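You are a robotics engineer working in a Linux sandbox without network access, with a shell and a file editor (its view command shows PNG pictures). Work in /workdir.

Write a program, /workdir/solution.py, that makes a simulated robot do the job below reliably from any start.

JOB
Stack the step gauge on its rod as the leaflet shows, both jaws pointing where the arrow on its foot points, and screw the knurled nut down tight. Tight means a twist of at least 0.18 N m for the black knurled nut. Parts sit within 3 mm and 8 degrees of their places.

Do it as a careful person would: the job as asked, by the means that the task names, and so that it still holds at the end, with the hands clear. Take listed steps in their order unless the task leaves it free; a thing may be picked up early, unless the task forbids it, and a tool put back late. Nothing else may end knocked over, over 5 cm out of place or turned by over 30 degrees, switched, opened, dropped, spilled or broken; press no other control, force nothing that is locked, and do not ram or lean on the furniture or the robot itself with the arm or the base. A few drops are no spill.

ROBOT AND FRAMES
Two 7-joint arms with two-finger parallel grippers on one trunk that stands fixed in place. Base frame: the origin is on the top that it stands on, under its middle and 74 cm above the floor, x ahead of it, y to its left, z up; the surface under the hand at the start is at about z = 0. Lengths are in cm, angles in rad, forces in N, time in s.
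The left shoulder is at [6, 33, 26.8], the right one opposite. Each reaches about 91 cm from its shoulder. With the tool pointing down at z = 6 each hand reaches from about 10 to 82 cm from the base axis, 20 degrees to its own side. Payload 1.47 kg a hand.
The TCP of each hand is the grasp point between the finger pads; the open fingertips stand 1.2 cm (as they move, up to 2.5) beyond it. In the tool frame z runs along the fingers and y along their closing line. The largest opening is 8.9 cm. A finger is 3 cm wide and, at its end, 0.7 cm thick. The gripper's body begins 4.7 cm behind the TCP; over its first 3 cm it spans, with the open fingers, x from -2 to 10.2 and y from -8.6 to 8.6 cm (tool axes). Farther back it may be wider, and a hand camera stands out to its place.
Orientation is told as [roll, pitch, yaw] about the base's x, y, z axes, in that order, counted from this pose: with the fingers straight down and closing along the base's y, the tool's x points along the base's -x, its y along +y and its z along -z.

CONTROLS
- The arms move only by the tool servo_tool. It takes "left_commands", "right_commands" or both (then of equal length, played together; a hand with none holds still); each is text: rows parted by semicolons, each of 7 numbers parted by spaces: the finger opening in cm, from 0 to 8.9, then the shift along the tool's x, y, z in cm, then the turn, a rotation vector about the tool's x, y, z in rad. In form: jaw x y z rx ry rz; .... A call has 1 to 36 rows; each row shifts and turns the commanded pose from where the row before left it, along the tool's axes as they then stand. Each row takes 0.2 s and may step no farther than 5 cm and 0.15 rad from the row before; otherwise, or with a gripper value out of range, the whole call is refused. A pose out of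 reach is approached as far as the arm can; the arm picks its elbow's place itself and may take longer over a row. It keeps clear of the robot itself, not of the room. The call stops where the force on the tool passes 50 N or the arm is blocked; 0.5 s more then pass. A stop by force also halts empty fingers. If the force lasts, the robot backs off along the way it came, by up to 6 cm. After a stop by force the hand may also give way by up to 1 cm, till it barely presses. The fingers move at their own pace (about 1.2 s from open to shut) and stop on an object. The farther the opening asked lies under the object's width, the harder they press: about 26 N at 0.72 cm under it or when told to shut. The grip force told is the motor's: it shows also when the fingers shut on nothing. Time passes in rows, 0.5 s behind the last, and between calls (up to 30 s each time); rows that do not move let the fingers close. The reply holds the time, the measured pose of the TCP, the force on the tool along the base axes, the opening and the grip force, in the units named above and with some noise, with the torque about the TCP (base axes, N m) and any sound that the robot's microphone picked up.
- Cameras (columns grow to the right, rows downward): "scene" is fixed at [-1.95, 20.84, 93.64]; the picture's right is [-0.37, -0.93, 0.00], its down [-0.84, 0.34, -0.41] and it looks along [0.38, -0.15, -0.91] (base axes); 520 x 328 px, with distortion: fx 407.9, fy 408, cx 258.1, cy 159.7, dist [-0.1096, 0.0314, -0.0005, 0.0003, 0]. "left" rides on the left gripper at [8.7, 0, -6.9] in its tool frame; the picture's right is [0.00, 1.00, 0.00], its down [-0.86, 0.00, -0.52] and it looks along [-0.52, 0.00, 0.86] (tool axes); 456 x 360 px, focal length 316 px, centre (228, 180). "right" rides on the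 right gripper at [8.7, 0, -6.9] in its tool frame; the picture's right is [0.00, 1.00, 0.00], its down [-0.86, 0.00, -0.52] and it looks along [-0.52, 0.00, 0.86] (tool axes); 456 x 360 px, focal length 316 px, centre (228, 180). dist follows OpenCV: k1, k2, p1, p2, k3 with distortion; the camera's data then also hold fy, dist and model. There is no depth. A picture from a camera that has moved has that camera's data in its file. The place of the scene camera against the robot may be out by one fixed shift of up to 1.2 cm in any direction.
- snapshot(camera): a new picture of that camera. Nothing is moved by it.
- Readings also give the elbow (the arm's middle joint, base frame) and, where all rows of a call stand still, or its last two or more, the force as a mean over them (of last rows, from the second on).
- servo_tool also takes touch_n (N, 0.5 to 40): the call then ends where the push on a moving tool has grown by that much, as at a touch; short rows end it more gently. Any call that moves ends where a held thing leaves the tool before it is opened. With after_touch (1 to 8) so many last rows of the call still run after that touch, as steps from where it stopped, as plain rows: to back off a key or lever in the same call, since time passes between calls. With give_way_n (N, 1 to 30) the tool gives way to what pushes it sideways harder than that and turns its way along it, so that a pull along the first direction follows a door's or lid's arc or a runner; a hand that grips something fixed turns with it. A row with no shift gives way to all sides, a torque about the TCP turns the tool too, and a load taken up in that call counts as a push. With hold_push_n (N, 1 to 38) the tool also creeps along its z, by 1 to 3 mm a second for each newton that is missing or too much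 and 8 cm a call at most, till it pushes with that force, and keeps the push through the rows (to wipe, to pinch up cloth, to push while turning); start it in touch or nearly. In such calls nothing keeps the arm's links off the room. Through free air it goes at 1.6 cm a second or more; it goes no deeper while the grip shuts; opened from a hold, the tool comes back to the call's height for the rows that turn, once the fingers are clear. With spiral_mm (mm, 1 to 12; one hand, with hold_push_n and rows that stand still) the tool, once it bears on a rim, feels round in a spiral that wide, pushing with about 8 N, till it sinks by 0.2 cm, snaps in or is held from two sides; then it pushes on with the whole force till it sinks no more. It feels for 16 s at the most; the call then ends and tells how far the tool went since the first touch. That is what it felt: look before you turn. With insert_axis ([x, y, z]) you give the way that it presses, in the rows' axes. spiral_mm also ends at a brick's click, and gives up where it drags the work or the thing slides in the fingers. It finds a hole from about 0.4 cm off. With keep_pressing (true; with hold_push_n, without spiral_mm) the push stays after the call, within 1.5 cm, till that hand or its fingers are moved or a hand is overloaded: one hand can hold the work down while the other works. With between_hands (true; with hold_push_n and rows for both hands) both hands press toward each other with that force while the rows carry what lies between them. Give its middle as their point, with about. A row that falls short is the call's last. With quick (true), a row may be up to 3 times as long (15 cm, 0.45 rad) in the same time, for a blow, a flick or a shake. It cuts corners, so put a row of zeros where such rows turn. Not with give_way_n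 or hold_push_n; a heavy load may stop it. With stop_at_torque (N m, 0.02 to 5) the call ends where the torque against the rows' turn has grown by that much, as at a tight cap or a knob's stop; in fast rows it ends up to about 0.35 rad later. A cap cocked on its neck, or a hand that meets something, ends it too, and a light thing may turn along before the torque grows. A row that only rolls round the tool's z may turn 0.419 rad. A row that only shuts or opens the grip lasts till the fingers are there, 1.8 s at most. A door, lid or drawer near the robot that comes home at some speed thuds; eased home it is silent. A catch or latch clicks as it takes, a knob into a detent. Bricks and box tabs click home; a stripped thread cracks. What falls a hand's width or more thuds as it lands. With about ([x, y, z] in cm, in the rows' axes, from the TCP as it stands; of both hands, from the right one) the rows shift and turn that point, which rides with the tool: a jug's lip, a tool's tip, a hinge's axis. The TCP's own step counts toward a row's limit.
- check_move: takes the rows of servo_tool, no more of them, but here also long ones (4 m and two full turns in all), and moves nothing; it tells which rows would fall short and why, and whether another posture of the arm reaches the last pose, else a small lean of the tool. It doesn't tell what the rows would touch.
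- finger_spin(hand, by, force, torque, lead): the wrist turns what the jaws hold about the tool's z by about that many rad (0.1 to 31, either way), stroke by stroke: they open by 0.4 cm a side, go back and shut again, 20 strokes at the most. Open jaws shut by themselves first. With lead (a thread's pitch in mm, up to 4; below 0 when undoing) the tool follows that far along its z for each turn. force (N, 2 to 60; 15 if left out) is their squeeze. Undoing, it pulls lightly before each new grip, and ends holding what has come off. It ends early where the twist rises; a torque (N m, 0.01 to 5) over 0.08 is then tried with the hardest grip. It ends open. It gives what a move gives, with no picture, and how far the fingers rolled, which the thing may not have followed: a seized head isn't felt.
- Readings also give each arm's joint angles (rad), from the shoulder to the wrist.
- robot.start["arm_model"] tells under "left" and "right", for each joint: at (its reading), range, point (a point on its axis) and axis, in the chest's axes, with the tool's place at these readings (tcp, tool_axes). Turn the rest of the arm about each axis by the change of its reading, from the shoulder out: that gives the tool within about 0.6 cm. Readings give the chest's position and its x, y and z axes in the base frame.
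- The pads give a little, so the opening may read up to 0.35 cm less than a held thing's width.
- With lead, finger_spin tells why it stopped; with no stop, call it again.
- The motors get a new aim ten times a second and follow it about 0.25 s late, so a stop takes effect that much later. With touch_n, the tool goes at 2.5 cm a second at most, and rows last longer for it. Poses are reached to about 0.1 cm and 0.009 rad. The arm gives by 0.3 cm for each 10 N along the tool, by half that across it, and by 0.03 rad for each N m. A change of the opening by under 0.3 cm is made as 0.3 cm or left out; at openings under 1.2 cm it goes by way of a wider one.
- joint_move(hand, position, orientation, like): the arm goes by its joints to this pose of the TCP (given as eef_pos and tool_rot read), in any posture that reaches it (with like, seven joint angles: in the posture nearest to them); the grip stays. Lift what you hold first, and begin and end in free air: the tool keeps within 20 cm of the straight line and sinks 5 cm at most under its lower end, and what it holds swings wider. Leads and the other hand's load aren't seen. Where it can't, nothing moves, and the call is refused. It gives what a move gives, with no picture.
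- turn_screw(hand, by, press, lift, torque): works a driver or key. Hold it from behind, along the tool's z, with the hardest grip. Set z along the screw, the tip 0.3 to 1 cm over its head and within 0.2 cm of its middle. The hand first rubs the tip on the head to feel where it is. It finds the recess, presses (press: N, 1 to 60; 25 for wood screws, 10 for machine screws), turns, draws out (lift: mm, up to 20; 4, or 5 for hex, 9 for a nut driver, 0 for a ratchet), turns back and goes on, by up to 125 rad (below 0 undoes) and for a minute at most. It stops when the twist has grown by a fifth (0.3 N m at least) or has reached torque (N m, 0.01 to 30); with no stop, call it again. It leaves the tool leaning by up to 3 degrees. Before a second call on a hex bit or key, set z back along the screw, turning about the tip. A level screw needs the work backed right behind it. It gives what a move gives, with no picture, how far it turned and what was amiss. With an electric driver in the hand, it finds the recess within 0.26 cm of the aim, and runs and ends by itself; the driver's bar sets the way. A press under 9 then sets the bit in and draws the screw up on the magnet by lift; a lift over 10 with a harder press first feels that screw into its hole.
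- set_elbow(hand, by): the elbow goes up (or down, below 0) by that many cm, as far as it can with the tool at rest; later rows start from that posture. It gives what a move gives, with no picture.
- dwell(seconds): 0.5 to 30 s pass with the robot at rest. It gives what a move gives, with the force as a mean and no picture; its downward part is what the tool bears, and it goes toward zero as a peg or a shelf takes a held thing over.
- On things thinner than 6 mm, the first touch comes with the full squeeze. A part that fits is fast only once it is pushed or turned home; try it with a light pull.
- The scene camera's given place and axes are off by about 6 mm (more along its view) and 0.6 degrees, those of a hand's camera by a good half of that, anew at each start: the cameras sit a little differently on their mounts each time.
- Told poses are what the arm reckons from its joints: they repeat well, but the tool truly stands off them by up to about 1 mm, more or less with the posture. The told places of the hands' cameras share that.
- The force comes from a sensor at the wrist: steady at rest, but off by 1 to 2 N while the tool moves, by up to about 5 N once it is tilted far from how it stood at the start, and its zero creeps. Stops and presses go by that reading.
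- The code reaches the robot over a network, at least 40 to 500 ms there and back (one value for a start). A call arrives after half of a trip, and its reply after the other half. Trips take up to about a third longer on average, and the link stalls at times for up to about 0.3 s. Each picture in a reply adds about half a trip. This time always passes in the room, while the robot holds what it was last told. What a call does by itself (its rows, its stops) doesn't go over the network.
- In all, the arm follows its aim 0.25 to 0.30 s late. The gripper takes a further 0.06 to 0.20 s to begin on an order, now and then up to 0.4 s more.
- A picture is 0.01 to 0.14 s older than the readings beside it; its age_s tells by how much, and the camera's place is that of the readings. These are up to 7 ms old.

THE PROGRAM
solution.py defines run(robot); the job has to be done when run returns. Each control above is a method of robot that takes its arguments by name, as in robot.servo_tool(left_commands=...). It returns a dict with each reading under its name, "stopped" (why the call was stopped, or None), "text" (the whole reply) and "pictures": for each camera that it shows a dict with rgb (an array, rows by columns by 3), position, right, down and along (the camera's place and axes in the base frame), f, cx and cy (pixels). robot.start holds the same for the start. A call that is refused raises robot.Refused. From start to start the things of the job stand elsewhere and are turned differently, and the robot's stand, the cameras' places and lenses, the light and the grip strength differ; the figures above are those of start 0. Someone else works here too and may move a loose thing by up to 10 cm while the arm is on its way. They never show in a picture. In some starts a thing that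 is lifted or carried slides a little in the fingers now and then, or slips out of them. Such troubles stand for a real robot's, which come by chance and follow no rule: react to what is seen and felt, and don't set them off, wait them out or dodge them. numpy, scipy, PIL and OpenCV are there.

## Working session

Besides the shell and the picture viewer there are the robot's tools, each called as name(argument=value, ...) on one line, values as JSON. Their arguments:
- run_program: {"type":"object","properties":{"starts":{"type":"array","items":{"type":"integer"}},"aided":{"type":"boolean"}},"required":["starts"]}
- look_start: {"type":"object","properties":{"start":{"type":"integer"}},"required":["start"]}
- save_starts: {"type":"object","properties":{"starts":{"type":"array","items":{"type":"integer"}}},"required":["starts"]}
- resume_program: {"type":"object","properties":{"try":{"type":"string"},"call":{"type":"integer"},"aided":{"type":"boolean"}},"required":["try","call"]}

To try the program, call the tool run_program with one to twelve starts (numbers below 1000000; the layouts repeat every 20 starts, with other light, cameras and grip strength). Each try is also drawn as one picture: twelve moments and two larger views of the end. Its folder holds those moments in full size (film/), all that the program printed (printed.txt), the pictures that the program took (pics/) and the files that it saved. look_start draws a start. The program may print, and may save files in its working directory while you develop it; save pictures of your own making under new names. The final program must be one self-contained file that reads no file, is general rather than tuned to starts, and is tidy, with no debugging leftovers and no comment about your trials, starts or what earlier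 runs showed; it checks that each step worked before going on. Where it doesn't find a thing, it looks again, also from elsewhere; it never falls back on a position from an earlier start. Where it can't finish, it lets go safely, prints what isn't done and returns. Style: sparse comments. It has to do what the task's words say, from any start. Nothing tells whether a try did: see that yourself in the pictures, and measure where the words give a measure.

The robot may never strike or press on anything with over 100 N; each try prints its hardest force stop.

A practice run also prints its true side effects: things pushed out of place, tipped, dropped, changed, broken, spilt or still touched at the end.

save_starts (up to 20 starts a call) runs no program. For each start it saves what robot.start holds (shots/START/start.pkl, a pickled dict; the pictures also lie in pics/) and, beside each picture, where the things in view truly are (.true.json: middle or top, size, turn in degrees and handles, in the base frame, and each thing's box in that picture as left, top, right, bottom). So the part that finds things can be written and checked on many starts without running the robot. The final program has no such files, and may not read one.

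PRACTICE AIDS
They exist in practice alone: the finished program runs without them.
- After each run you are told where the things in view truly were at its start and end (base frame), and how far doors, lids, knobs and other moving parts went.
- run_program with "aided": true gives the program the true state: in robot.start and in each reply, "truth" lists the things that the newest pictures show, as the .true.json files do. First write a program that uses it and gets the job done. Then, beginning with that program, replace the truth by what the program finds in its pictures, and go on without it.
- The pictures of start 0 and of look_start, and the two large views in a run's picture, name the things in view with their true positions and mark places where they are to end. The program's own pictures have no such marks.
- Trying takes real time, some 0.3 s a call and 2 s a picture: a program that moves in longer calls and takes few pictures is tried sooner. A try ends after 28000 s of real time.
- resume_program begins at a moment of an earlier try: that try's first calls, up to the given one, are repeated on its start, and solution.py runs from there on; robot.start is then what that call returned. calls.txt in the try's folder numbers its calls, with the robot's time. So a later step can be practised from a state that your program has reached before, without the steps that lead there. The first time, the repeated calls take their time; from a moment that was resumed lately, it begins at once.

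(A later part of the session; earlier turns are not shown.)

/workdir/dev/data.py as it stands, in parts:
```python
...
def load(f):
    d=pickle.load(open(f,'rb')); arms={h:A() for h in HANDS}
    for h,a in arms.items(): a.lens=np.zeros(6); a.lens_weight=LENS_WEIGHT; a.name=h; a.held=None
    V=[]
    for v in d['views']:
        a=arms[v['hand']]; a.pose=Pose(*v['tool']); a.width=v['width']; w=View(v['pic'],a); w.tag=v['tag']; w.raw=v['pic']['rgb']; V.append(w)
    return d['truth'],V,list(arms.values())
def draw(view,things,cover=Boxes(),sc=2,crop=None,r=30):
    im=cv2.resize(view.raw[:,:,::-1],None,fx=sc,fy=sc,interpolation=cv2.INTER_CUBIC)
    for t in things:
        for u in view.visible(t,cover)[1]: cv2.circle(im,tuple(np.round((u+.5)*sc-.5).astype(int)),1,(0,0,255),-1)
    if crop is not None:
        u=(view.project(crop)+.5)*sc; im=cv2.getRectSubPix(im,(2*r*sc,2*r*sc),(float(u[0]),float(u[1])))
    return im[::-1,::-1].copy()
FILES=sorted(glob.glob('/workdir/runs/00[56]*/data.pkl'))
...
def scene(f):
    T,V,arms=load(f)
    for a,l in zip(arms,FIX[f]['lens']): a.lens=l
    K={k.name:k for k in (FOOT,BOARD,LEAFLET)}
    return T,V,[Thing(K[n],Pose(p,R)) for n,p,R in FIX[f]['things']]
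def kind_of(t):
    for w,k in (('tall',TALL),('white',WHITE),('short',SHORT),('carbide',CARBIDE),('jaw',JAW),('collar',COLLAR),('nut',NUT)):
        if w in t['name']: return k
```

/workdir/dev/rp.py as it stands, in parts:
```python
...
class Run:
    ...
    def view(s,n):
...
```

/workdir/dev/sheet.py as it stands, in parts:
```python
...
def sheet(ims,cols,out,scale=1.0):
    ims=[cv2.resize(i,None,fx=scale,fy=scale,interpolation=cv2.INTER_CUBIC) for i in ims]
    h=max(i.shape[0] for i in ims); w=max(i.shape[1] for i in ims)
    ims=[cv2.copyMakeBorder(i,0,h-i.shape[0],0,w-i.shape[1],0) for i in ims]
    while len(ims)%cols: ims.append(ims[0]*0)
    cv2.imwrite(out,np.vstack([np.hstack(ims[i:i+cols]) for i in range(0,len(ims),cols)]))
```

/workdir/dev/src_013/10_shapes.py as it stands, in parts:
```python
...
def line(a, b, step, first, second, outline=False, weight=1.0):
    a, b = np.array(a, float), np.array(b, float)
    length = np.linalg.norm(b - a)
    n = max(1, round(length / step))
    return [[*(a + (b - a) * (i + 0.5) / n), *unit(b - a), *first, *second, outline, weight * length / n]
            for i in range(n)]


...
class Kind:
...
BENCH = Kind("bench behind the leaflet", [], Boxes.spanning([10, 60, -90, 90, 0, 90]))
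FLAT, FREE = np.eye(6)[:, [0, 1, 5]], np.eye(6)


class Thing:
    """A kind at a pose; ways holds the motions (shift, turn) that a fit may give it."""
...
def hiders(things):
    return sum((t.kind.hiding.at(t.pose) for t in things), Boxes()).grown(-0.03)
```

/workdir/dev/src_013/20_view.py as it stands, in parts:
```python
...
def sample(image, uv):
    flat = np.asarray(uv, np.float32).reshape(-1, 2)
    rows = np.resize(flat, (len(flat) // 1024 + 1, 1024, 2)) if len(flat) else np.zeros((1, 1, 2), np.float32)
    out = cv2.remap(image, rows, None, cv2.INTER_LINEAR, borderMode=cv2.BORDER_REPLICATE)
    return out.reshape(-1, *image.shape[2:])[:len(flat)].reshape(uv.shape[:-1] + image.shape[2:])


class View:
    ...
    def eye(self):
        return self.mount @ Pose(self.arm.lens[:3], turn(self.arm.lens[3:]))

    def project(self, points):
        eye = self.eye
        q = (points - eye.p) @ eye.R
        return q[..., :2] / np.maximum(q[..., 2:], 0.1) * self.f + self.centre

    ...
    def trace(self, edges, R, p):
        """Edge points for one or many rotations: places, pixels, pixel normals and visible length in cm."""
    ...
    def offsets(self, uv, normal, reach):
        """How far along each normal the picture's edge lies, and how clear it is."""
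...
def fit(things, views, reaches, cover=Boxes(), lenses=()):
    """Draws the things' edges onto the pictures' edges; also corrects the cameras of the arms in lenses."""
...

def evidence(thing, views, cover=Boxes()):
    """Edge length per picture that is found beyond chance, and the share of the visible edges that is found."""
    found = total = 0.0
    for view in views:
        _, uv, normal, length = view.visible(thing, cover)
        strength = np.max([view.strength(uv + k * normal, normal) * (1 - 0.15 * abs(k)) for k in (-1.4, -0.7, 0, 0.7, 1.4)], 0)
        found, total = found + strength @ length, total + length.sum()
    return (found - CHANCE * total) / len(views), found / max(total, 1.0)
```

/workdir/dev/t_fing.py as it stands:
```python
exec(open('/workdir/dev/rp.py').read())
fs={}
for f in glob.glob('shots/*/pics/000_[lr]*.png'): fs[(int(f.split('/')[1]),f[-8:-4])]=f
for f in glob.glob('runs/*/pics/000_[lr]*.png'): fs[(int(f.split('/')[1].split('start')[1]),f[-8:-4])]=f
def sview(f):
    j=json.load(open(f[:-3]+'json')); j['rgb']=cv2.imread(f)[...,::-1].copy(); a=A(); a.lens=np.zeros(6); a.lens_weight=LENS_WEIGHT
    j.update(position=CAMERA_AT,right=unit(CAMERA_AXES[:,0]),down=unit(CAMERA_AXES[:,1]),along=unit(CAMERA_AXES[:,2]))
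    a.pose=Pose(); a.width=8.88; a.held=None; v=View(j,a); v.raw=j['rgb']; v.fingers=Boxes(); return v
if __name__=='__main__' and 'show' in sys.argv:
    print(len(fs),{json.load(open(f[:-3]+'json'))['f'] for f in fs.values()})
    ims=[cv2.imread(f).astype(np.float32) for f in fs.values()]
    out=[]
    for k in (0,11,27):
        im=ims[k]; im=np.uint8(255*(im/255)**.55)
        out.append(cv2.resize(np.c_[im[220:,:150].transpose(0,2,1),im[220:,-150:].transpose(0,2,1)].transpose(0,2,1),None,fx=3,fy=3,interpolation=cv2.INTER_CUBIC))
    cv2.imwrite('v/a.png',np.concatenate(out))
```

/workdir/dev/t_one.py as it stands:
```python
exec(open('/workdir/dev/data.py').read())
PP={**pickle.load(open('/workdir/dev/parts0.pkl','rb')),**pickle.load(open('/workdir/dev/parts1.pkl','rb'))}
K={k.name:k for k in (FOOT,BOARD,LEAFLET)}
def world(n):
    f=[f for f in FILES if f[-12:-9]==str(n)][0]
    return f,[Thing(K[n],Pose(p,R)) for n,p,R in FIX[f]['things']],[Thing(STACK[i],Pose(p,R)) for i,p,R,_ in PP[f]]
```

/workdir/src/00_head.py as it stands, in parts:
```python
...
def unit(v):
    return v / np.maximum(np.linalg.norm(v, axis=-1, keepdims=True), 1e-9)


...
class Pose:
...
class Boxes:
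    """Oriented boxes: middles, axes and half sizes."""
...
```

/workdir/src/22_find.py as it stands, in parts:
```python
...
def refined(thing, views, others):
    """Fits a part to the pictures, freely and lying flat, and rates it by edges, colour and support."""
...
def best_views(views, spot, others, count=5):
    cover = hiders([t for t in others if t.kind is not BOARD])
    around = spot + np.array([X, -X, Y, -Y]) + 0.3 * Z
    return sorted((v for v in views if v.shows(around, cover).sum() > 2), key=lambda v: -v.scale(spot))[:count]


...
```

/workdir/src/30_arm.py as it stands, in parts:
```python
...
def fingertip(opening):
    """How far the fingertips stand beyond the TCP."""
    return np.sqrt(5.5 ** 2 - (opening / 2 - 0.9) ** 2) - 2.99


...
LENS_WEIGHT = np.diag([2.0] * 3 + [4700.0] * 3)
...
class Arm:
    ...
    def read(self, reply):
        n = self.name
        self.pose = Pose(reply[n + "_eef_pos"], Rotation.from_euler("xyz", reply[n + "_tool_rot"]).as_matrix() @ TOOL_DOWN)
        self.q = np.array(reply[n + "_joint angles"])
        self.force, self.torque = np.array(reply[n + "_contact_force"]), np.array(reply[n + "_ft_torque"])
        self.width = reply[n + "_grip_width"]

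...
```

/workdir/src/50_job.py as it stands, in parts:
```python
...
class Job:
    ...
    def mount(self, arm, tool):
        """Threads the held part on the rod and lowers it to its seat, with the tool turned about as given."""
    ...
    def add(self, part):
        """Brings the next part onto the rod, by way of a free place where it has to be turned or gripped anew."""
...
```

View /workdir/v/a.png

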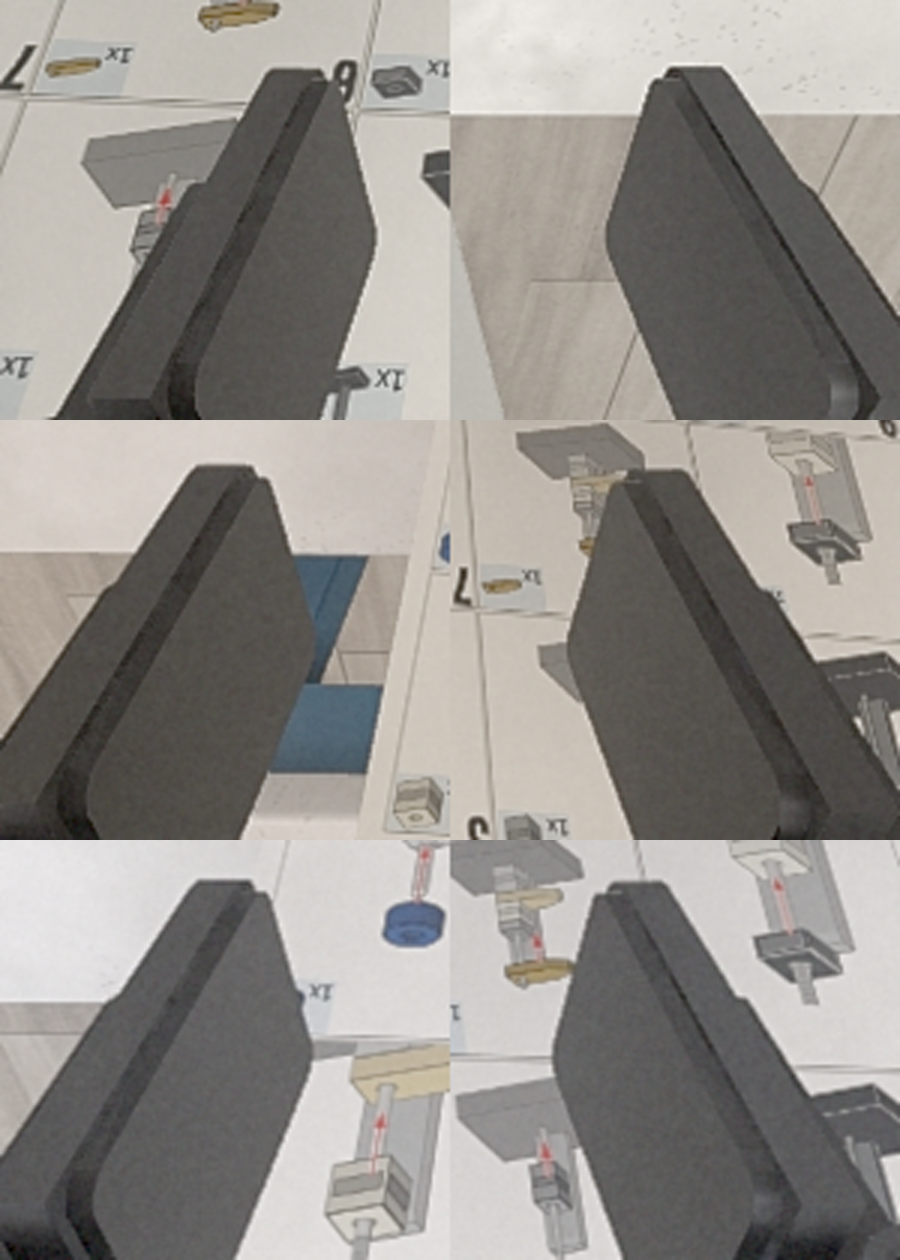

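```bash
cd /workdir && export OMP_NUM_THREADS=1 OPENBLAS_NUM_THREADS=1 && cat > dev/t_fing2.py <<'E'
exec(open('/workdir/dev/t_fing.py').read())
V=[sview(f) for f in fs.values()]
v=V[0]
def back(u,ax,val):
    d=v.mount.R@np.r_[(np.array(u)-v.centre)/v.f,1]; return v.mount.p+d*(val-v.mount.p[ax])/d[ax]
px=[((70,236),(82,236),0,1.5),((92,244),(102,280),1,-4.44),((102,296),(88,340),1,-4.44),((63,241),(44,272),0,1.5),((34,284),(4,332),0,1.5)]
# start from camera 22-ish: rough
E=np.array([[back(np.add(a,(3,3)),ax,val),back(np.add(b,(3,3)),ax,val)] for a,b,ax,val in px])
FIXED=np.zeros((6,0))
def kind(E):
    rows=[r for s in(1,-1) for a,b in E*[1,s,1] for r in line(a,b,0.2,Z,-Z)]
    k=Kind('f',rows,Boxes()); return k
for it in range(7):
    K=kind(E); L=[]; G=[]
    for v in V:
        v.arm.lens=np.zeros(6); v.arm.lens_weight=LENS_WEIGHT; t=Thing(K,Pose(),FIXED)
        fit([t],[v],(12,9,6,4,2,1.5) if it<2 else (9,6,4,2,1.5),lenses=[v.arm]); L.append(v.arm.lens)
        g=[]
        for s in(1,-1):
            for a,b in E*[1,s,1]:
                P=np.linspace(a,b,9); uv=v.project(P); n=unit(uv[-1]-uv[0])[::-1]*[-1,1]
                gap,cl=v.offsets(uv,np.tile(n,(9,1)),4 if it<3 else 2)
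                v.arm.lens,l=np.zeros(6),v.arm.lens; u0=v.project(P); v.arm.lens=l
                g.append([gap*s,(gap+(uv-u0)@n)*s])
        G.append(g)
    G=np.array(G).reshape(len(V),2,len(E),2,9); res=np.median(G[:,:,:,0],(0,1))
    ok=np.abs(G[:,:,:,0]-res).mean((1,2,3))<.6
    sh=(G[ok][:,:,:,1]-G[ok][:,:,:,0]).mean((0,1)); tot=res+sh
    print(it,'ok',ok.sum(),'res',np.abs(res).mean(),'scatter',np.median(np.abs(G[:,:,:,0]-res)),'shift',np.abs(sh).mean(), 'L-R',np.median(G[:,0,:,0]-G[:,1,:,0],(0,2)))
    v=V[0]; v.arm.lens=np.zeros(6)
    for i,(a,b,ax,val) in enumerate(px):
        uv=v.project(E[i]); n=unit(uv[1]-uv[0])[::-1]*[-1,1]; c=np.polyfit(np.linspace(0,1,9),tot[i],1)
        E[i]=[back(uv[k]+n*np.polyval(c,k),ax,val) for k in(0,1)]
np.set_printoptions(precision=3); print(E,fingertip(8.88)); L=np.array(L); print(L[ok].mean(0),L[ok].std(0)); print(res)
pickle.dump(E,open('dev/fing.pkl','wb'))
K=kind(E); ims=[]
for v,l in list(zip(V,L))[:60:10]:
    v.arm.lens=l; ims.append(draw(v,[Thing(K,Pose())],sc=2)[::-1,::-1][440:])
sheet(ims,2,'v/a.png',1)
E
time python3 dev/t_fing2.py
```

```text
0 ok 43 res 0.5830904160341662 scatter 0.3813730590045452 shift 1.3081668427042086 L-R [ 0.05 -0.03 -0.06  0.03 -0.17]
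1 ok 66 res 0.42197909225554514 scatter 0.2378053478896618 shift 1.2273852362482132 L-R [-0.06 -0.01  0.07  0.1  -0.11]
2 ok 55 res 0.05286160620396711 scatter 0.2222681948915124 shift 0.12106018710606083 L-R [-0.02  0.   -0.    0.08 -0.16]
3 ok 62 res 0.03947491312865168 scatter 0.21070281602442265 shift 0.24539635228909537 L-R [-0.13 -0.04 -0.06  0.04 -0.17]
4 ok 61 res 0.03451645018985801 scatter 0.2098291590809822 shift 0.06578464251760999 L-R [-0.14 -0.05 -0.06  0.04 -0.17]
5 ok 61 res 0.03246580824909163 scatter 0.20849071955308318 shift 0.06731281604389608 L-R [-0.15 -0.05 -0.07  0.02 -0.19]
6 ok 61 res 0.03335761722151397 scatter 0.21129131922498345 shift 0.02151274258513764 L-R [-0.15 -0.05 -0.08  0.03 -0.17]
[[[ 1.5   -5.195  1.165]
  [ 1.5   -4.795  1.172]]

 [[ 1.216 -4.44   1.094]
  [-0.552 -4.44   1.09 ]]

 [[-1.353 -4.44   0.937]
  [-1.372 -4.44  -0.752]]

 [[ 1.5   -5.249  0.865]
  [ 1.5   -5.253 -0.434]]

 [[ 1.5   -5.346 -0.856]
  [ 1.5   -5.355 -2.284]]] 1.2193229859444132
[ 0.027  0.004 -0.012  0.     0.001 -0.   ] [0.098 0.151 0.303 0.002 0.003 0.003]
[[ 0.151 -0.007 -0.015 -0.037 -0.009  0.006  0.017  0.039  0.081]
 [-0.008 -0.016 -0.011 -0.002 -0.004 -0.023  0.019 -0.022 -0.023]
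 [ 0.231 -0.068 -0.088 -0.075 -0.044 -0.018  0.001  0.032  0.056]
 [ 0.034  0.008 -0.023 -0.031 -0.006  0.017 -0.047 -0.03   0.004]
 [ 0.023  0.002 -0.023 -0.017  0.016 -0.047 -0.015 -0.024  0.03 ]]
real	0m11.577s
user	0m10.781s
sys	0m0.787s
```

View /workdir/v/a.png

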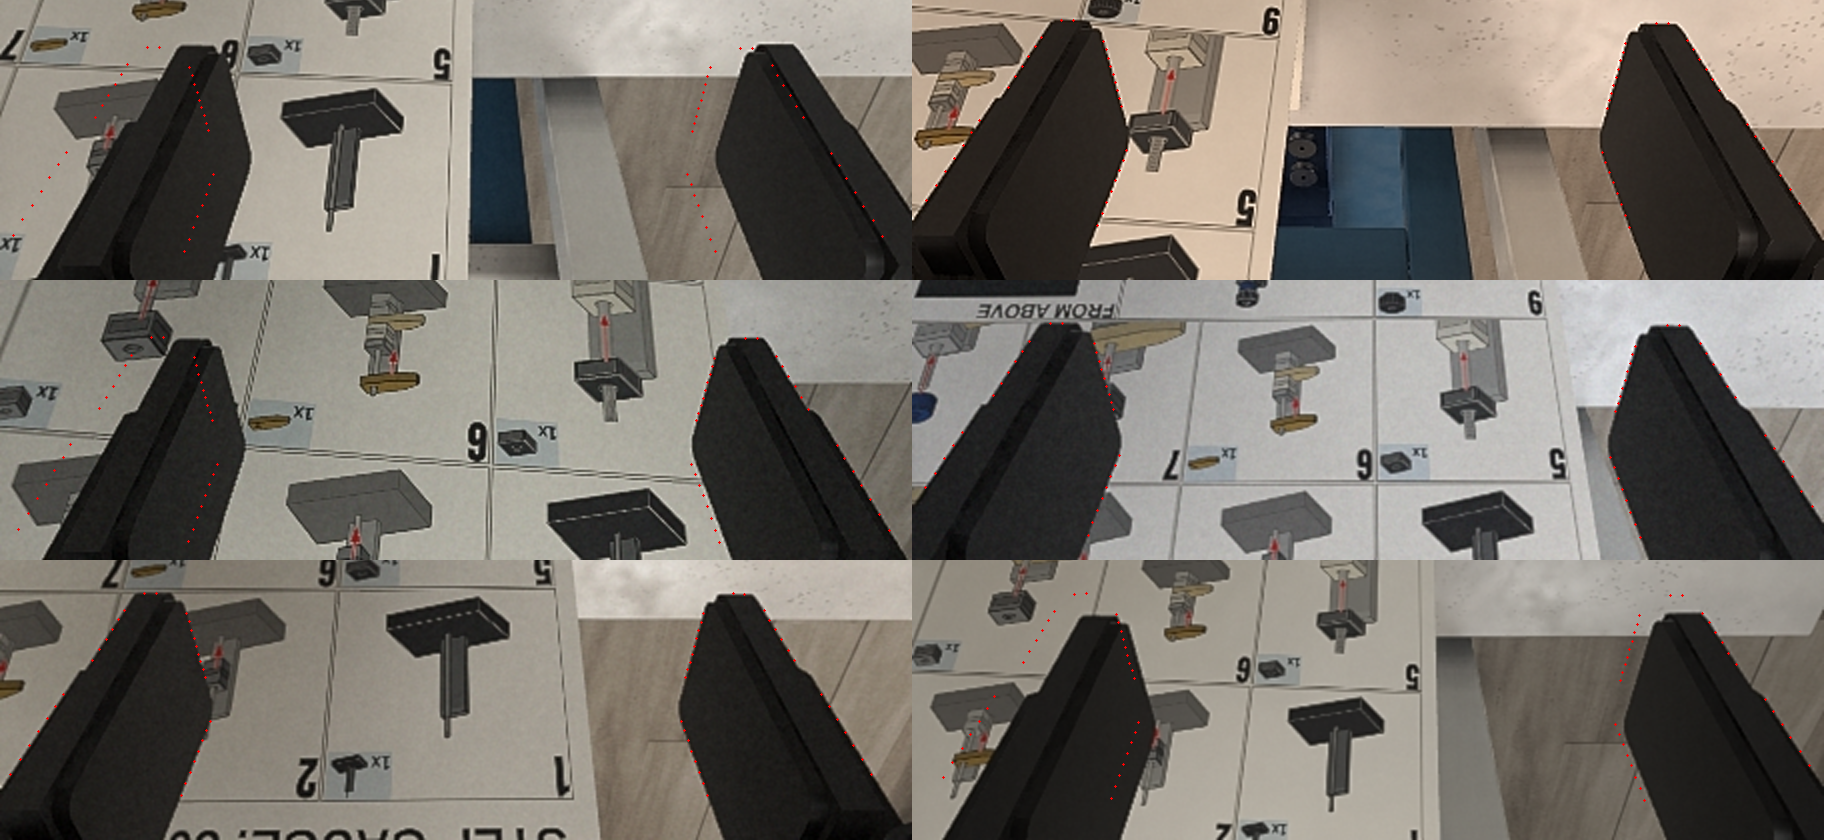

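```bash
cd /workdir && export OMP_NUM_THREADS=1 OPENBLAS_NUM_THREADS=1 && cat > dev/t_fing2.py <<'E'
exec(open('/workdir/dev/t_fing.py').read())
V=[sview(f) for f in fs.values()]
FIXED=np.zeros((6,0))
P=np.array([1.17,1.09,-1.37,5.25,5.35])
def strokes(P):
    a,b,c,d,e=P
    return np.array([[(1.5,4.75,a),(1.5,5.15,a)],[(-0.9,4.44,b),(1.1,4.44,b)],[(c,4.44,-1.4),(c,4.44,0.7)],[(1.5,d,0.9),(1.5,d,-0.5)],[(1.5,e,-0.9),(1.5,e,-2.3)]])
def kind(E):
    return Kind('f',[r for a,b in [*E,*(E[:,::-1]*[1,-1,1])] for r in line(a,b,0.2,Z,-Z,weight=1)],Boxes())
def coarse(v,K):
    v.arm.lens=np.zeros(6)
    points,_,normal,_=v.trace(K.edges,v.tool.R,v.tool.p)
    shifts=np.array(list(itertools.product(*[np.arange(-8,9)*s for s in (0.08,0.08,0.15)])))
    uv=v.project(points-(shifts@v.mount.R.T)[:,None])
    inside,outside=(sample(v.tone[...,0],uv+k*normal) for k in(-2,2))
    sc=np.tanh((outside-inside)/60).mean(1)
    v.arm.lens=np.r_[shifts[sc.argmax()],0,0,0]; return sc.max(),sc.min()
for it in range(4):
    E=strokes(P); K=kind(E); L=[]; G=[]; S=[]
    for v in V:
        S.append(coarse(v,K)); v.arm.lens_weight=LENS_WEIGHT; t=Thing(K,Pose(),FIXED)
        fit([t],[v],(3,2,1.5),lenses=[v.arm]); L.append(v.arm.lens)
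        g=[]
        for s in(1,-1):
            for a,b in E*[1,s,1]:
                Q=np.linspace(a,b,9); uv=v.project(Q); n=unit(uv[-1]-uv[0])[::-1]*[-1,1]
                gap,cl=v.offsets(uv,np.tile(n,(9,1)),2)
                v.arm.lens,l=np.zeros(6),v.arm.lens; u0=v.project(Q); v.arm.lens=l
                g.append([gap*s,(gap+(uv-u0)@n)*s])
        G.append(g)
    G=np.array(G).reshape(len(V),2,len(E),2,9); res=np.median(G[:,:,:,0],(0,1))
    ok=np.abs(G[:,:,:,0]-res).mean((1,2,3))<.6
    sh=(G[ok][:,:,:,1]-G[ok][:,:,:,0]).mean((0,1)); tot=res+sh
    print(it,'ok',ok.sum(),'res',np.abs(res).mean(),'scatter',np.median(np.abs(G[:,:,:,0]-res)),'shift',np.abs(sh).mean(),np.min(S,0),np.max(S,0))
    v=V[0]; v.arm.lens=np.zeros(6); E2=strokes(P+.01)
    for i in range(5):
        uv=v.project(E[i]); n=unit(uv[1]-uv[0])[::-1]*[-1,1]
        P[i]+=tot[i].mean()/((v.project(E2[i])-uv).mean(0)@n)*.01
np.set_printoptions(precision=3); print(P); L=np.array(L); print(L[ok].mean(0),L[ok].std(0)); print(res)
K=kind(E); ims=[]
for v,l in list(zip(V,L))[:60:10]:
    v.arm.lens=l; ims.append(draw(v,[Thing(K,Pose())],sc=2)[::-1,::-1][440:])
sheet(ims,2,'v/a.png',1)
E
time python3 dev/t_fing2.py
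```

```text
0 ok 0 res 0.05466013113554153 scatter 0.6748906816355884 shift nan [ 0.03 -0.92] [ 0.17 -0.57]/workdir/dev/t_fing2.py:33: RuntimeWarning: Mean of empty slice.
  sh=(G[ok][:,:,:,1]-G[ok][:,:,:,0]).mean((0,1)); tot=res+sh
numpy/_core/_methods.py:136: RuntimeWarning: invalid value encountered in divide
  ret = um.true_divide(
Traceback (most recent call last):
  File "/workdir/dev/t_fing2.py", line 19, in <module>
    E=strokes(P); K=kind(E); L=[]; G=[]; S=[]
                    ~~~~^^^
  File "/workdir/dev/t_fing2.py", line 9, in kind
    return Kind('f',[r for a,b in [*E,*(E[:,::-1]*[1,-1,1])] for r in line(a,b,0.2,Z,-Z,weight=1)],Boxes())
                                                                      ~~~~^^^^^^^^^^^^^^^^^^^^^^^
  File "/workdir/src/10_shapes.py", line 16, in line
    n = max(1, round(length / step))
               ~~~~~^^^^^^^^^^^^^^^
ValueError: cannot convert float NaN to integer

real	0m8.964s
user	0m8.305s
sys	0m0.840s
```

```bash
cd /workdir && export OMP_NUM_THREADS=1 OPENBLAS_NUM_THREADS=1 && sed -i 's/for k in(-2,2))/for k in(2,-2))/' dev/t_fing2.py && python3 dev/t_fing2.py
```

```text
0 ok 100 res 0.06258685101299004 scatter 0.15022598940413445 shift 0.5516104309836719 [ 0.57 -0.17] [ 0.92 -0.03]
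1 ok 100 res 0.05560426613406485 scatter 0.14616020262474194 shift 0.022445952490713905 [ 0.58 -0.16] [ 0.91 -0.04]
2 ok 100 res 0.055713132823519924 scatter 0.14559243377880193 shift 0.02142588336890559 [ 0.58 -0.16] [ 0.91 -0.04]
3 ok 100 res 0.055911038777816835 scatter 0.14608411025255919 shift 0.021563703055193367 [ 0.58 -0.16] [ 0.91 -0.04]
[ 1.144  1.108 -1.409  5.224  5.322]
[ 0.014  0.006 -0.014  0.     0.001  0.   ] [0.209 0.186 0.396 0.002 0.002 0.003]
[[ 0.088  0.073  0.053  0.047  0.053  0.066  0.057  0.069  0.188]
 [ 0.007  0.001  0.003  0.002 -0.015 -0.017 -0.024 -0.025 -0.028]
 [ 0.009 -0.051 -0.007  0.013  0.012  0.014  0.01   0.028  0.052]
 [ 0.086  0.071  0.06   0.069  0.038  0.043  0.003  0.009 -0.387]
 [ 0.121  0.111  0.08   0.06   0.023 -0.019 -0.036 -0.121 -0.169]]
```

```bash
cd /workdir && export OMP_NUM_THREADS=1 OPENBLAS_NUM_THREADS=1 && python3 - <<'E'
import re
p='src/10_shapes.py'; s=open(p).read()
s=s.replace('''FLAT, FREE = np.eye(6)[:, [0, 1, 5]], np.eye(6)
''','''FINGER = np.array([[(1.5, 5.15, 1.14), (1.5, 4.75, 1.14)], [(1.1, 4.44, 1.11), (-0.9, 4.44, 1.11)],
                   [(-1.41, 4.44, -1.4), (-1.41, 4.44, 0.7)], [(1.5, 5.22, -0.4), (1.5, 5.22, 0.9)],
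                   [(1.5, 5.32, -2.3), (1.5, 5.32, -0.9)]])
OPEN_FINGERS = Kind("outline of the open fingers",
                    [row for a, b in (*FINGER, *(FINGER[:, ::-1] * [1, -1, 1])) for row in line(a, b, 0.2, Z, -Z, weight=2)],
                    Boxes())
FIXED, FLAT, FREE = np.zeros((6, 0)), np.eye(6)[:, [0, 1, 5]], np.eye(6)
''')
open(p,'w').write(s)
E
cat > /tmp/o.py <<'E'
exec(open('/workdir/dev/t_fing.py').read())
v=sview(list(fs.values())[10])
p,uv,n,l=v.trace(OPEN_FINGERS.edges,np.eye(3),np.zeros(3))
print(np.c_[p,uv,n][::4])
E
python3 /tmp/o.py
```

```text
[[  1.5    5.05   1.14 377.98 239.29  -0.    -1.  ]
 [  0.6    4.44   1.11 354.54 259.4   -0.96  -0.28]
 [ -0.2    4.44   1.11 349.95 275.4   -0.96  -0.28]
 [ -1.41   4.44  -1.29 367.46 360.95   0.94  -0.35]
 [ -1.41   4.44  -0.45 358.09 336.04   0.94  -0.35]
 [ -1.41   4.44   0.38 349.9  314.24   0.94  -0.35]
 [  1.5    5.22   0.14 396.68 261.26   0.85  -0.53]
 [  1.5    5.32  -2.2  444.54 331.81   0.85  -0.53]
 [  1.5    5.32  -1.4  426.91 303.93   0.85  -0.53]
 [  1.5   -5.05   1.14  77.02 239.29  -0.    -1.  ]
 [ -0.2   -4.44   1.11 105.05 275.4    0.96  -0.28]
 [  0.6   -4.44   1.11 100.46 259.4    0.96  -0.28]
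 [ -1.41  -4.44   0.39 105.1  314.24  -0.94  -0.35]
 [ -1.41  -4.44  -0.45  96.91 336.04  -0.94  -0.35]
 [ -1.41  -4.44  -1.29  87.54 360.95  -0.94  -0.35]
 [  1.5   -5.22   0.14  58.32 261.26  -0.85  -0.53]
 [  1.5   -5.32  -1.2   32.05 297.66  -0.85  -0.53]
 [  1.5   -5.32  -2.    15.15 324.39  -0.85  -0.53]]
```

```bash
cd /workdir && export OMP_NUM_THREADS=1 OPENBLAS_NUM_THREADS=1 && python3 - <<'E'
p='src/10_shapes.py'; s=open(p).read()
s=s.replace("[(-1.41, 4.44, -1.4), (-1.41, 4.44, 0.7)]","[(-1.41, 4.44, 0.7), (-1.41, 4.44, -0.9)]")
open(p,'w').write(s)
p='src/20_view.py'; s=open(p).read()
s=s.replace('''def evidence(thing''','''def align_camera(view):
    """Finds afresh how the camera sits on its hand, from the dark outline of the wide open fingers."""
    arm, fingers, hiding = view.arm, Thing(OPEN_FINGERS, view.tool, FIXED), view.fingers
    arm.lens, arm.lens_weight = np.zeros(6), LENS_WEIGHT
    points, _, outward, _ = view.trace(OPEN_FINGERS.edges, view.tool.R, view.tool.p)
    shifts = np.array(list(itertools.product(np.arange(-10, 11), repeat=3))) * [0.08, 0.08, 0.15]
    uv = view.project(points - (shifts @ view.mount.R.T)[:, None])
    contrast = np.tanh((sample(view.tone, uv + 2 * outward) - sample(view.tone, uv - 2 * outward))[..., 0] / 60).mean(1)
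    if contrast.max() > 0.4:
        arm.lens, view.fingers = np.r_[shifts[contrast.argmax()], 0, 0, 0], Boxes()
        fit([fingers], [view], (3, 2, 1.5), lenses=[arm])
        view.fingers = hiding
    return contrast.max() > 0.4


def evidence(thing''')
open(p,'w').write(s)
E
cat > dev/t_lens2.py <<'E'
exec(open('/workdir/dev/t_one.py').read())
out=[]
for f in FILES[int(sys.argv[1])::2]:
    T,V,th=scene(f); _,_,P=world(f[-12:-9]); arms=list({v.arm.name:v.arm for v in V}.values())
    S=[v for v in V if v.tag in('over','side','foot')]; W=[v for v in V if v.tag in('over','side')]
    res={}
    for mode in(0,1):
        for a in arms:
            a.lens=np.zeros(6); a.lens_weight=LENS_WEIGHT
            if mode: ok=align_camera([v for v in S if v.arm is a][0]); assert ok
        fit(th[:3],S,(10,8,6,4,3,2,2),lenses=arms)
        P=[refined(p,best_views(W,p.middle,th) or W,th+[q for q in P if q is not p]) for p in P]
        fit(th[:3]+P,S,(2,1.5),lenses=arms)
        E={a.name:[] for a in arms}
        for p in P:
            c=[(i,t) for i,t in enumerate(T) if kind_of(t) is p.kind]
            if not c: continue
            i,t=min(c,key=lambda c:np.linalg.norm(p.middle-c[1]['centre'])); C=[v for v in V if v.tag=='part%d'%i]
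            if len(C)<2: continue
            cov=hiders(th+[q for q in P if q is not p]); c=Thing(p.kind,p.pose,FREE); fit([c],C,(10,7,5,3,2,1.5),cov); s,sh=evidence(c,C,cov)
            if sh>.65 and np.linalg.norm(c.middle-t['centre'])<.6: E[C[0].arm.name].append(np.r_[c.middle-t['centre'],sh])
        for a in arms: res[a.name,mode]=(a.lens,np.array(E[a.name]).reshape(-1,4))
    for a in arms:
        r0,r1=res[a.name,0],res[a.name,1]
        if len(r1[1]) and len(r0[1]): print(f[-12:-9],a.name[0],r0[0][:3],r1[0][:3],'n',len(r1[1]),'err0',r0[1].mean(0),'err1',r1[1].mean(0))
    out.append(res)
pickle.dump(out,open('/tmp/l%s.pkl'%sys.argv[1],'wb'))
E
(python3 dev/t_lens2.py 0 > /tmp/a0 2>&1 & python3 dev/t_lens2.py 1 > /tmp/a1 2>&1; wait); cat /tmp/a0 /tmp/a1; python3 - <<'E'
import pickle,numpy as np
np.set_printoptions(precision=3,suppress=True)
O=pickle.load(open('/tmp/l0.pkl','rb'))+pickle.load(open('/tmp/l1.pkl','rb'))
for m in(0,1):
    e=np.concatenate([r[h,m][1] for r in O for h in('left','right')]); print(m,len(e),e.mean(0),e.std(0))
d=np.array([r[h,1][0]-r[h,0][0] for r in O for h in('left','right')]); print(d.mean(0),d.std(0))
E
```

```text
101 r [ 0.33 -0.05  0.18] [ 0.18 -0.19  0.07] n 2 err0 [0.   0.12 0.13 0.8 ] err1 [-0.06  0.05  0.05  0.73]
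101 l [ 0.17 -0.11  0.44] [ 0.2  -0.13  0.39] n 1 err0 [ 0.01 -0.09 -0.04  0.77] err1 [-0.01 -0.09 -0.07  0.77]
103 r [ 0.06  0.09 -0.17] [ 0.31  0.05 -0.15] n 1 err0 [0.08 0.01 0.1  0.8 ] err1 [ 0.15 -0.19 -0.28  0.81]
103 l [ 0.28 -0.71 -0.09] [ 0.01 -0.73 -0.11] n 1 err0 [-0.08  0.12  0.05  0.68] err1 [-0.    0.05 -0.06  0.7 ]
105 r [-0.14  0.03 -0.78] [-0.29  0.08 -0.8 ] n 1 err0 [ 0.02  0.03 -0.03  0.72] err1 [-0.06 -0.03  0.1   0.72]
107 r [ 0.39  0.07 -0.32] [ 0.43  0.09 -0.27] n 1 err0 [-0.08 -0.05 -0.07  0.79] err1 [-0.06 -0.07 -0.06  0.78]
107 l [ 0.01 -0.09  0.18] [-0.1   0.05  0.13] n 1 err0 [ 0.06 -0.05 -0.16  0.73] err1 [ 0.13 -0.12  0.17  0.67]
109 r [0.02 0.12 0.32] [-0.    0.14  0.23] n 2 err0 [-0.06  0.07 -0.06  0.77] err1 [-0.07  0.06 -0.03  0.77]
109 l [ 0.06 -0.34 -0.44] [-0.11 -0.38 -0.45] n 1 err0 [-0.04 -0.07 -0.06  0.7 ] err1 [ 0.04 -0.   -0.09  0.67]
111 r [-0.05  0.18  0.11] [-0.16  0.28  0.1 ] n 1 err0 [-0.06  0.09  0.05  0.76] err1 [-0.07  0.04  0.12  0.79]
111 l [ 0.12 -0.21  0.51] [ 0.13 -0.22  0.48] n 2 err0 [-0.   -0.06 -0.06  0.82] err1 [-0.01 -0.06 -0.07  0.82]
114 r [0.08 0.31 0.17] [-0.01  0.2   0.2 ] n 1 err0 [ 0.02  0.05 -0.05  0.8 ] err1 [-0.03  0.05 -0.13  0.78]
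114 l [ 0.19 -0.33 -0.68] [ 0.17 -0.27 -0.72] n 2 err0 [-0.09 -0.06 -0.05  0.72] err1 [-0.09 -0.06  0.05  0.72]
102 r [-0.05 -0.07 -0.21] [-0.23 -0.04 -0.21] n 1 err0 [ 0.09  0.01 -0.36  0.82] err1 [-0.01 -0.03 -0.17  0.87]
102 l [ 0.09 -0.35  0.14] [ 0.03 -0.22  0.15] n 2 err0 [-0.06  0.04 -0.16  0.77] err1 [-0.04  0.02 -0.    0.77]
104 r [-0.19 -0.01 -0.18] [-0.14 -0.08 -0.14] n 2 err0 [-0.1  -0.08 -0.02  0.76] err1 [-0.08 -0.05 -0.07  0.75]
104 l [ 0.49 -0.08  0.19] [ 0.43 -0.13  0.25] n 2 err0 [ 0.06  0.07 -0.11  0.76] err1 [ 0.08  0.06 -0.17  0.76]
106 r [ 0.24 -0.37  0.45] [ 0.02 -0.39  0.46] n 1 err0 [ 0.09  0.07 -0.13  0.87] err1 [ 0.02  0.04 -0.17  0.82]
106 l [ 0.07 -0.06 -0.16] [ 0.08 -0.01 -0.17] n 1 err0 [-0.03  0.02 -0.01  0.79] err1 [-0.02  0.03  0.04  0.79]
108 r [0.29 0.11 0.75] [ 0.07 -0.12  0.61] n 2 err0 [0.09 0.2  0.46 0.73] err1 [0.01 0.07 0.15 0.77]
108 l [ 0.12 -0.16  0.46] [ 0.15 -0.22  0.41] n 1 err0 [-0.03 -0.11 -0.02  0.85] err1 [-0.06 -0.1  -0.05  0.82]
110 r [ 0.32 -0.21  0.33] [ 0.28 -0.15  0.29] n 1 err0 [ 0.14 -0.   -0.21  0.78] err1 [ 0.12  0.   -0.15  0.78]
110 l [ 0.12  0.03 -0.14] [-0.11  0.15 -0.15] n 2 err0 [-0.1   0.05 -0.07  0.77] err1 [0.01 0.02 0.1  0.79]
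112 r [0.15 0.17 0.05] [ 0.1  -0.   -0.04] n 1 err0 [ 0.04  0.03 -0.03  0.83] err1 [ 0.02  0.02 -0.19  0.89]
112 l [-0.07  0.24  0.32] [-0.13  0.36  0.27] n 2 err0 [-0.06 -0.01 -0.14  0.75] err1 [-0.04 -0.02 -0.03  0.76]
118 l [-0.05 -0.02 -0.03] [-0.14 -0.06 -0.08] n 3 err0 [ 0.01 -0.11 -0.11  0.74] err1 [ 0.07 -0.11 -0.18  0.74]
0 38 [-0.009  0.012 -0.038  0.769] [0.069 0.086 0.148 0.046]
1 38 [-0.004 -0.015 -0.041  0.768] [0.066 0.073 0.116 0.053]
[-0.067 -0.    -0.025 -0.     0.002  0.   ] [0.11  0.092 0.046 0.002 0.003 0.001]
```

```bash
cd /workdir && grep -l "left the tool\|thud" runs/*/log.txt; for f in $(grep -l "left the tool\|thud" runs/*/log.txt); do echo == $f; grep -B7 -m3 "left the tool\|thud" $f | grep -v "^held\|snapshot" | cut -c1-230; done; python3 dev/sm.py 014
```

```text
runs/011_start115/log.txt
runs/013_start100/log.txt
runs/014_start202/log.txt
runs/014_start203/log.txt
runs/014_start207/log.txt
== runs/011_start115/log.txt
  #149 239s servo r [39.05, -20.78, 4.52] [0.0, -0.002, -0.827] F [-0.1, -3.3, 3.5] T [0.05, -0.05, 0.0] w 2.41 24.9   
  #150 241s servo r [39.01, -20.79, 10.48] [0.0, -0.002, -0.827] F [0.4, -0.5, -1.1] T [0.11, 0.08, 0.0] w 2.41 25.2   
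place True lean -0 [30.19  3.44  7.72]
  #152 243s joint r [39.48, -20.66, 21.47] [0.016, -0.009, -0.827] F [0.4, -0.9, 1.8] T [0.17, 0.03, 0.02] w 1.48 0.0 stopped (right hand): the held thing left the tool; the commanded pose is now the measured one {'stopped (right 
== runs/013_start100/log.txt
  #105 199s servo r [26.77, -10.33, 9.45] [0.002, 0.019, 0.047] F [-0.2, 0.0, -0.3] T [0.01, -0.04, -0.01] w 3.25 0.0   
  #106 205s joint r [26.56, -8.62, 10.5] [0.002, -0.002, 1.681] F [-0.2, 0.4, -0.1] T [-0.05, -0.04, 0.0] w 3.25 0.1   dq 0.05
hover jaw err [-0.06 -0.03  0.  ] t0.0/0.0 score 7.3 0.61 (11.035831079277623, 0.8495849295940531)
  #108 207s servo r [26.62, -8.75, 10.48] [0.002, -0.002, 1.637] F [0.0, 0.3, -0.2] T [-0.04, 0.01, -0.01] w 3.25 0.1   
  #109 210s servo r [26.59, -8.73, 4.46] [0.002, 0.0, 1.637] F [-0.1, -0.1, 0.0] T [0.02, -0.02, 0.0] w 3.25 0.0   
  #110 212s servo r [26.61, -8.72, 4.5] [0.002, -0.002, 1.639] F [-0.4, -0.3, 0.3] T [0.0, 0.0, -0.01] w 2.39 27.7   
  #111 214s servo r [26.58, -8.71, 10.03] [-0.003, -0.005, 1.639] F [-0.2, 0.0, 0.1] T [-0.01, -0.03, -0.01] w 1.61 0.0 stopped in row 6 (right hand): the held thing left the tool; the commanded pose is now the measured one {'stop
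== runs/014_start202/log.txt
  #524 745s servo r [33.81, -49.62, 14.37] [0.225, -0.505, 1.665] F [0.5, -0.2, 0.2] T [-0.04, 0.04, 0.02] w 2.72 19.8   
  #525 746s servo r [33.5, -50.83, 16.01] [-0.026, -0.541, 2.039] F [0.8, 0.0, 0.1] T [-0.05, 0.08, 0.03] w 2.72 19.6   
  #526 748s servo r [32.97, -52.43, 18.43] [-0.243, -0.456, 2.382] F [0.6, 0.1, 0.1] T [-0.07, 0.07, 0.03] w 2.72 19.8   
  #527 749s servo r [32.02, -54.38, 21.45] [-0.363, -0.286, 2.672] F [0.4, -0.2, 0.2] T [-0.05, 0.06, 0.01] w 2.72 19.8   
  #528 750s servo r [30.7, -56.26, 24.98] [-0.365, -0.105, 2.929] F [0.5, -0.1, 0.3] T [-0.04, 0.08, 0.02] w 2.72 19.5   
  #529 752s servo r [28.78, -58.0, 28.7] [-0.27, 0.026, -3.11] F [0.2, 0.0, 0.3] T [-0.04, 0.04, 0.0] w 2.72 19.1   
  #530 753s servo r [26.5, -59.25, 32.5] [-0.125, 0.07, -2.852] F [0.5, -0.3, 0.0] T [0.03, 0.09, 0.0] w 2.72 19.1   
  #531 754s servo r [24.05, -59.97, 36.07] [0.002, 0.0, -2.599] F [0.7, 0.0, 1.0] T [0.0, 0.11, -0.01] w 1.95 0.1 stopped in row 3 (right hand): the held thing left the tool; the commanded pose is now the measured one {'heard': 't
== runs/014_start203/log.txt
  #173 445s servo l [41.37, 15.82, 9.06] [0.0, -0.527, 0.155] F [0.1, -0.9, -1.1] T [0.05, 0.03, 0.08] w 2.4 19.8   
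place False lean 50 [45.67 33.24  3.  ]
  #175 448s joint l [41.35, 15.82, 23.04] [0.004, -0.527, 0.161] F [0.0, -1.0, -0.6] T [0.07, 0.05, 0.09] w 2.4 19.6   dq 0.01
  #176 449s joint l [43.08, 28.59, 19.23] [0.133, -0.002, 0.759] F [0.6, -0.5, 0.3] T [0.08, 0.09, 0.01] w 1.57 0.2 stopped (left hand): the held thing left the tool; the commanded pose is now the measured one {'heard': 'thud', 's
TROUBLE the left arm was stopped on its way: stopped (left hand): the held thing left the tool; the commanded pose is now the measured one
== runs/014_start207/log.txt
  #95 227s servo r [48.27, -22.67, 8.7] [0.0, 0.002, 0.756] F [-0.4, -0.1, -0.1] T [0.01, -0.06, 0.0] w 3.17 0.0   
  #96 231s servo r [48.3, -22.71, 2.65] [0.002, 0.002, 0.756] F [0.2, -0.2, -0.2] T [0.01, 0.03, 0.0] w 3.17 0.1   
  #97 232s servo r [48.29, -22.7, 2.66] [0.0, 0.002, 0.756] F [-0.2, 0.2, 0.0] T [0.02, 0.0, 0.0] w 2.4 23.6   
  #99 234s servo r [48.28, -22.71, 8.44] [0.0, 0.002, 0.756] F [-0.2, 0.1, -0.1] T [-0.02, -0.01, -0.01] w 1.56 0.0 stopped in row 6 (right hand): the held thing left the tool; the commanded pose is now the measured one {'stopped 
200 SURVEY | 30L60 Mx2 SLID#64 s ok | jawR0. | 20L20 M SLID#181 s (0.19 0.07) | 10L0 SLID#225 M SLID#229 s ok | jawR0 L0 | jawR0. | 15L0 M (0.16 0.01) | collarR0 SLID#407. | nutR0. END 8 63.427480187
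201 R SURVEY | 30R20. | jawR0. | 20R60 | 20L60 SLID#188 L-30 SLID#193 | 20L0. | 10L0 M sx3 (0.01 0.31) | jawR0. | 15R0. | collarR13 SLID#458 SLID#460 L60 | collarR0. | nutR40 L40 | nutR-10 L60 SLID#561 | nutR0. END 8 100.908567644
202 SURVEY | 30L20. | jawR0. | 20R60x2 | 20L60 SLID#179 M R SLID#190 s ok | 10L47 M R s ok | jawR0. | 15L0. | collarR0. | nutL-10 R | nutL-20 R | nutR30 L30 | nutR60 | nutL60 | nutR-10 L60 R L60 !#534[nut has slipped out] SURVEYx3 !#689[nut was not found] NOTE the nut was not found END 7 95.119568255
203 SURVEY | 30R60 !#55[30 mm steel block is not where it was] SURVEY | 30R60 !#113[30 mm steel block is not where it was] SURVEY | 30L-30 SLID#172 L50 !#176[left arm was stopped on its way: stopped (left h] SURVEY | 30L60. | jawR0 M sx2 (-0.02 0.34) | 20L20. | 10L10. | jawR50 L0 | jawR0 M SLID#504 s ok | 15L0. | collarL9 !#610[collar is not where it was] SURVEY | collarL11 !#669[collar is not where it was] SURVEY | collarL0 !#721[collar is not where it was] SURVEY | collarL0 M sx3 (0.00 0.29) NOTE regrip | nutR0. END 8 226.280276572
204 R SURVEY | 30L-30 L60 | 30L20. | jawR0. | 20L19 M R s ok | 10L0. | jawR3. | 15R-10 | 15L30. | collarR40 L-10 | collarR0. | nutR0. END 8 82.382140793
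206 SURVEY | 30L20 SLID#56 M SLID#60 SLID#62 s ok NOTE regrip | jawR0. !#160[no camera gets near 20 mm ceramic block] SURVEY !#199[no camera gets near 20 mm ceramic block] SURVEY !#237[no camera gets near 20 mm ceramic block] SURVEY !#275[no camera gets near 20 mm ceramic block] SURVEY !#313[no camera gets near 20 mm ceramic block] SURVEY !#351[no camera gets near 20 mm ceramic block] SURVEY !#389[no camera gets near 20 mm ceramic block] SURVEY !#427[no camera gets near 20 mm ceramic block] SURVEY !#465[no camera gets near 20 mm ceramic block] SURVEY !#503[no camera gets near 20 mm ceramic block] SURVEY !#541[no camera gets near 20 mm ceramic block] SURVEY !#579[no camera gets near 20 mm ceramic block] SURVEY !#617[no camera gets near 20 mm ceramic block] SURVEY !#655[no camera gets near 20 mm ceramic block] NOTE the 20 mm ceramic block could not be stacked: no camera END 2 878.847400921
207 SURVEY | 30L20x3 | 30L30 | 30R0 L0 L10 L-10 SLID#66 | 30L20x2 | 30L10x4 | 30L20x2 | 30R0 !#99[30 mm steel block has slipped out] SURVEY | 30R0 L0 | 30L20x3 | 30L10x4 | 30L20x2 | 30R0 L0 | 30L20x4 | 30L10x4 | 30L20x2 | 30R0 L0 | 30L20x3 | 30L10x4 | 30L20x2 | 30R0 L0 | 30L20x4 | 30L10x4 | 30L20x2 | 30R0 L0 | 30L20x3 | 30L10x4 | 30L20x2 | 30R0 L0 | 30L20x3 | 30L10x4 | 30L20x2 | 30R0x2 L0 | 30L20x3 | 30L10x3 | 30L20x2 | 30R0 L0 | 30L20x3 | 30L10x3 | 30L20x2 | 30R0 L0 | 30L20x3 | 30L10x3 | 30L20x2 | 30R0 L0 | 30L20x3 | 30L10x2 | 30L20x2 | 30R0 L0 | 30L20x3 | 30L10x3 | 30L20x2 | 30R0 L0 NOTE the 30 mm steel block could not be stacked: the 30 mm s END 0 265.765980782
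208 SURVEY | 30L20. | jawL0x4 | jawR10 L10 | jawR0. | 20L60. | 10L-10 M SLID#270 s ok | jawL-5 R | jawL5 R | jawR35 L40 | jawR0. | 15L40 L-30 | 15L0. | collarR0. !#535[no camera gets near nut] SURVEY !#575[no camera gets near nut] SURVEY !#615[no camera gets near nut] SURVEY !#655[no camera gets near nut] SURVEY !#695[no camera gets near nut] SURVEY !#735[no camera gets near nut] SURVEY !#775[no camera gets near nut] SURVEY !#815[no camera gets near nut] SURVEY !#855[no camera gets near nut] SURVEY !#895[no camera gets near nut] SURVEY !#935[no camera gets near nut] SURVEY !#975[no camera gets near nut] SURVEY !#1015[no camera gets near nut] SURVEY !#1055[no camera gets near nut] NOTE the nut could not be stacked: no camera gets near the n END 7 568.675478519
```

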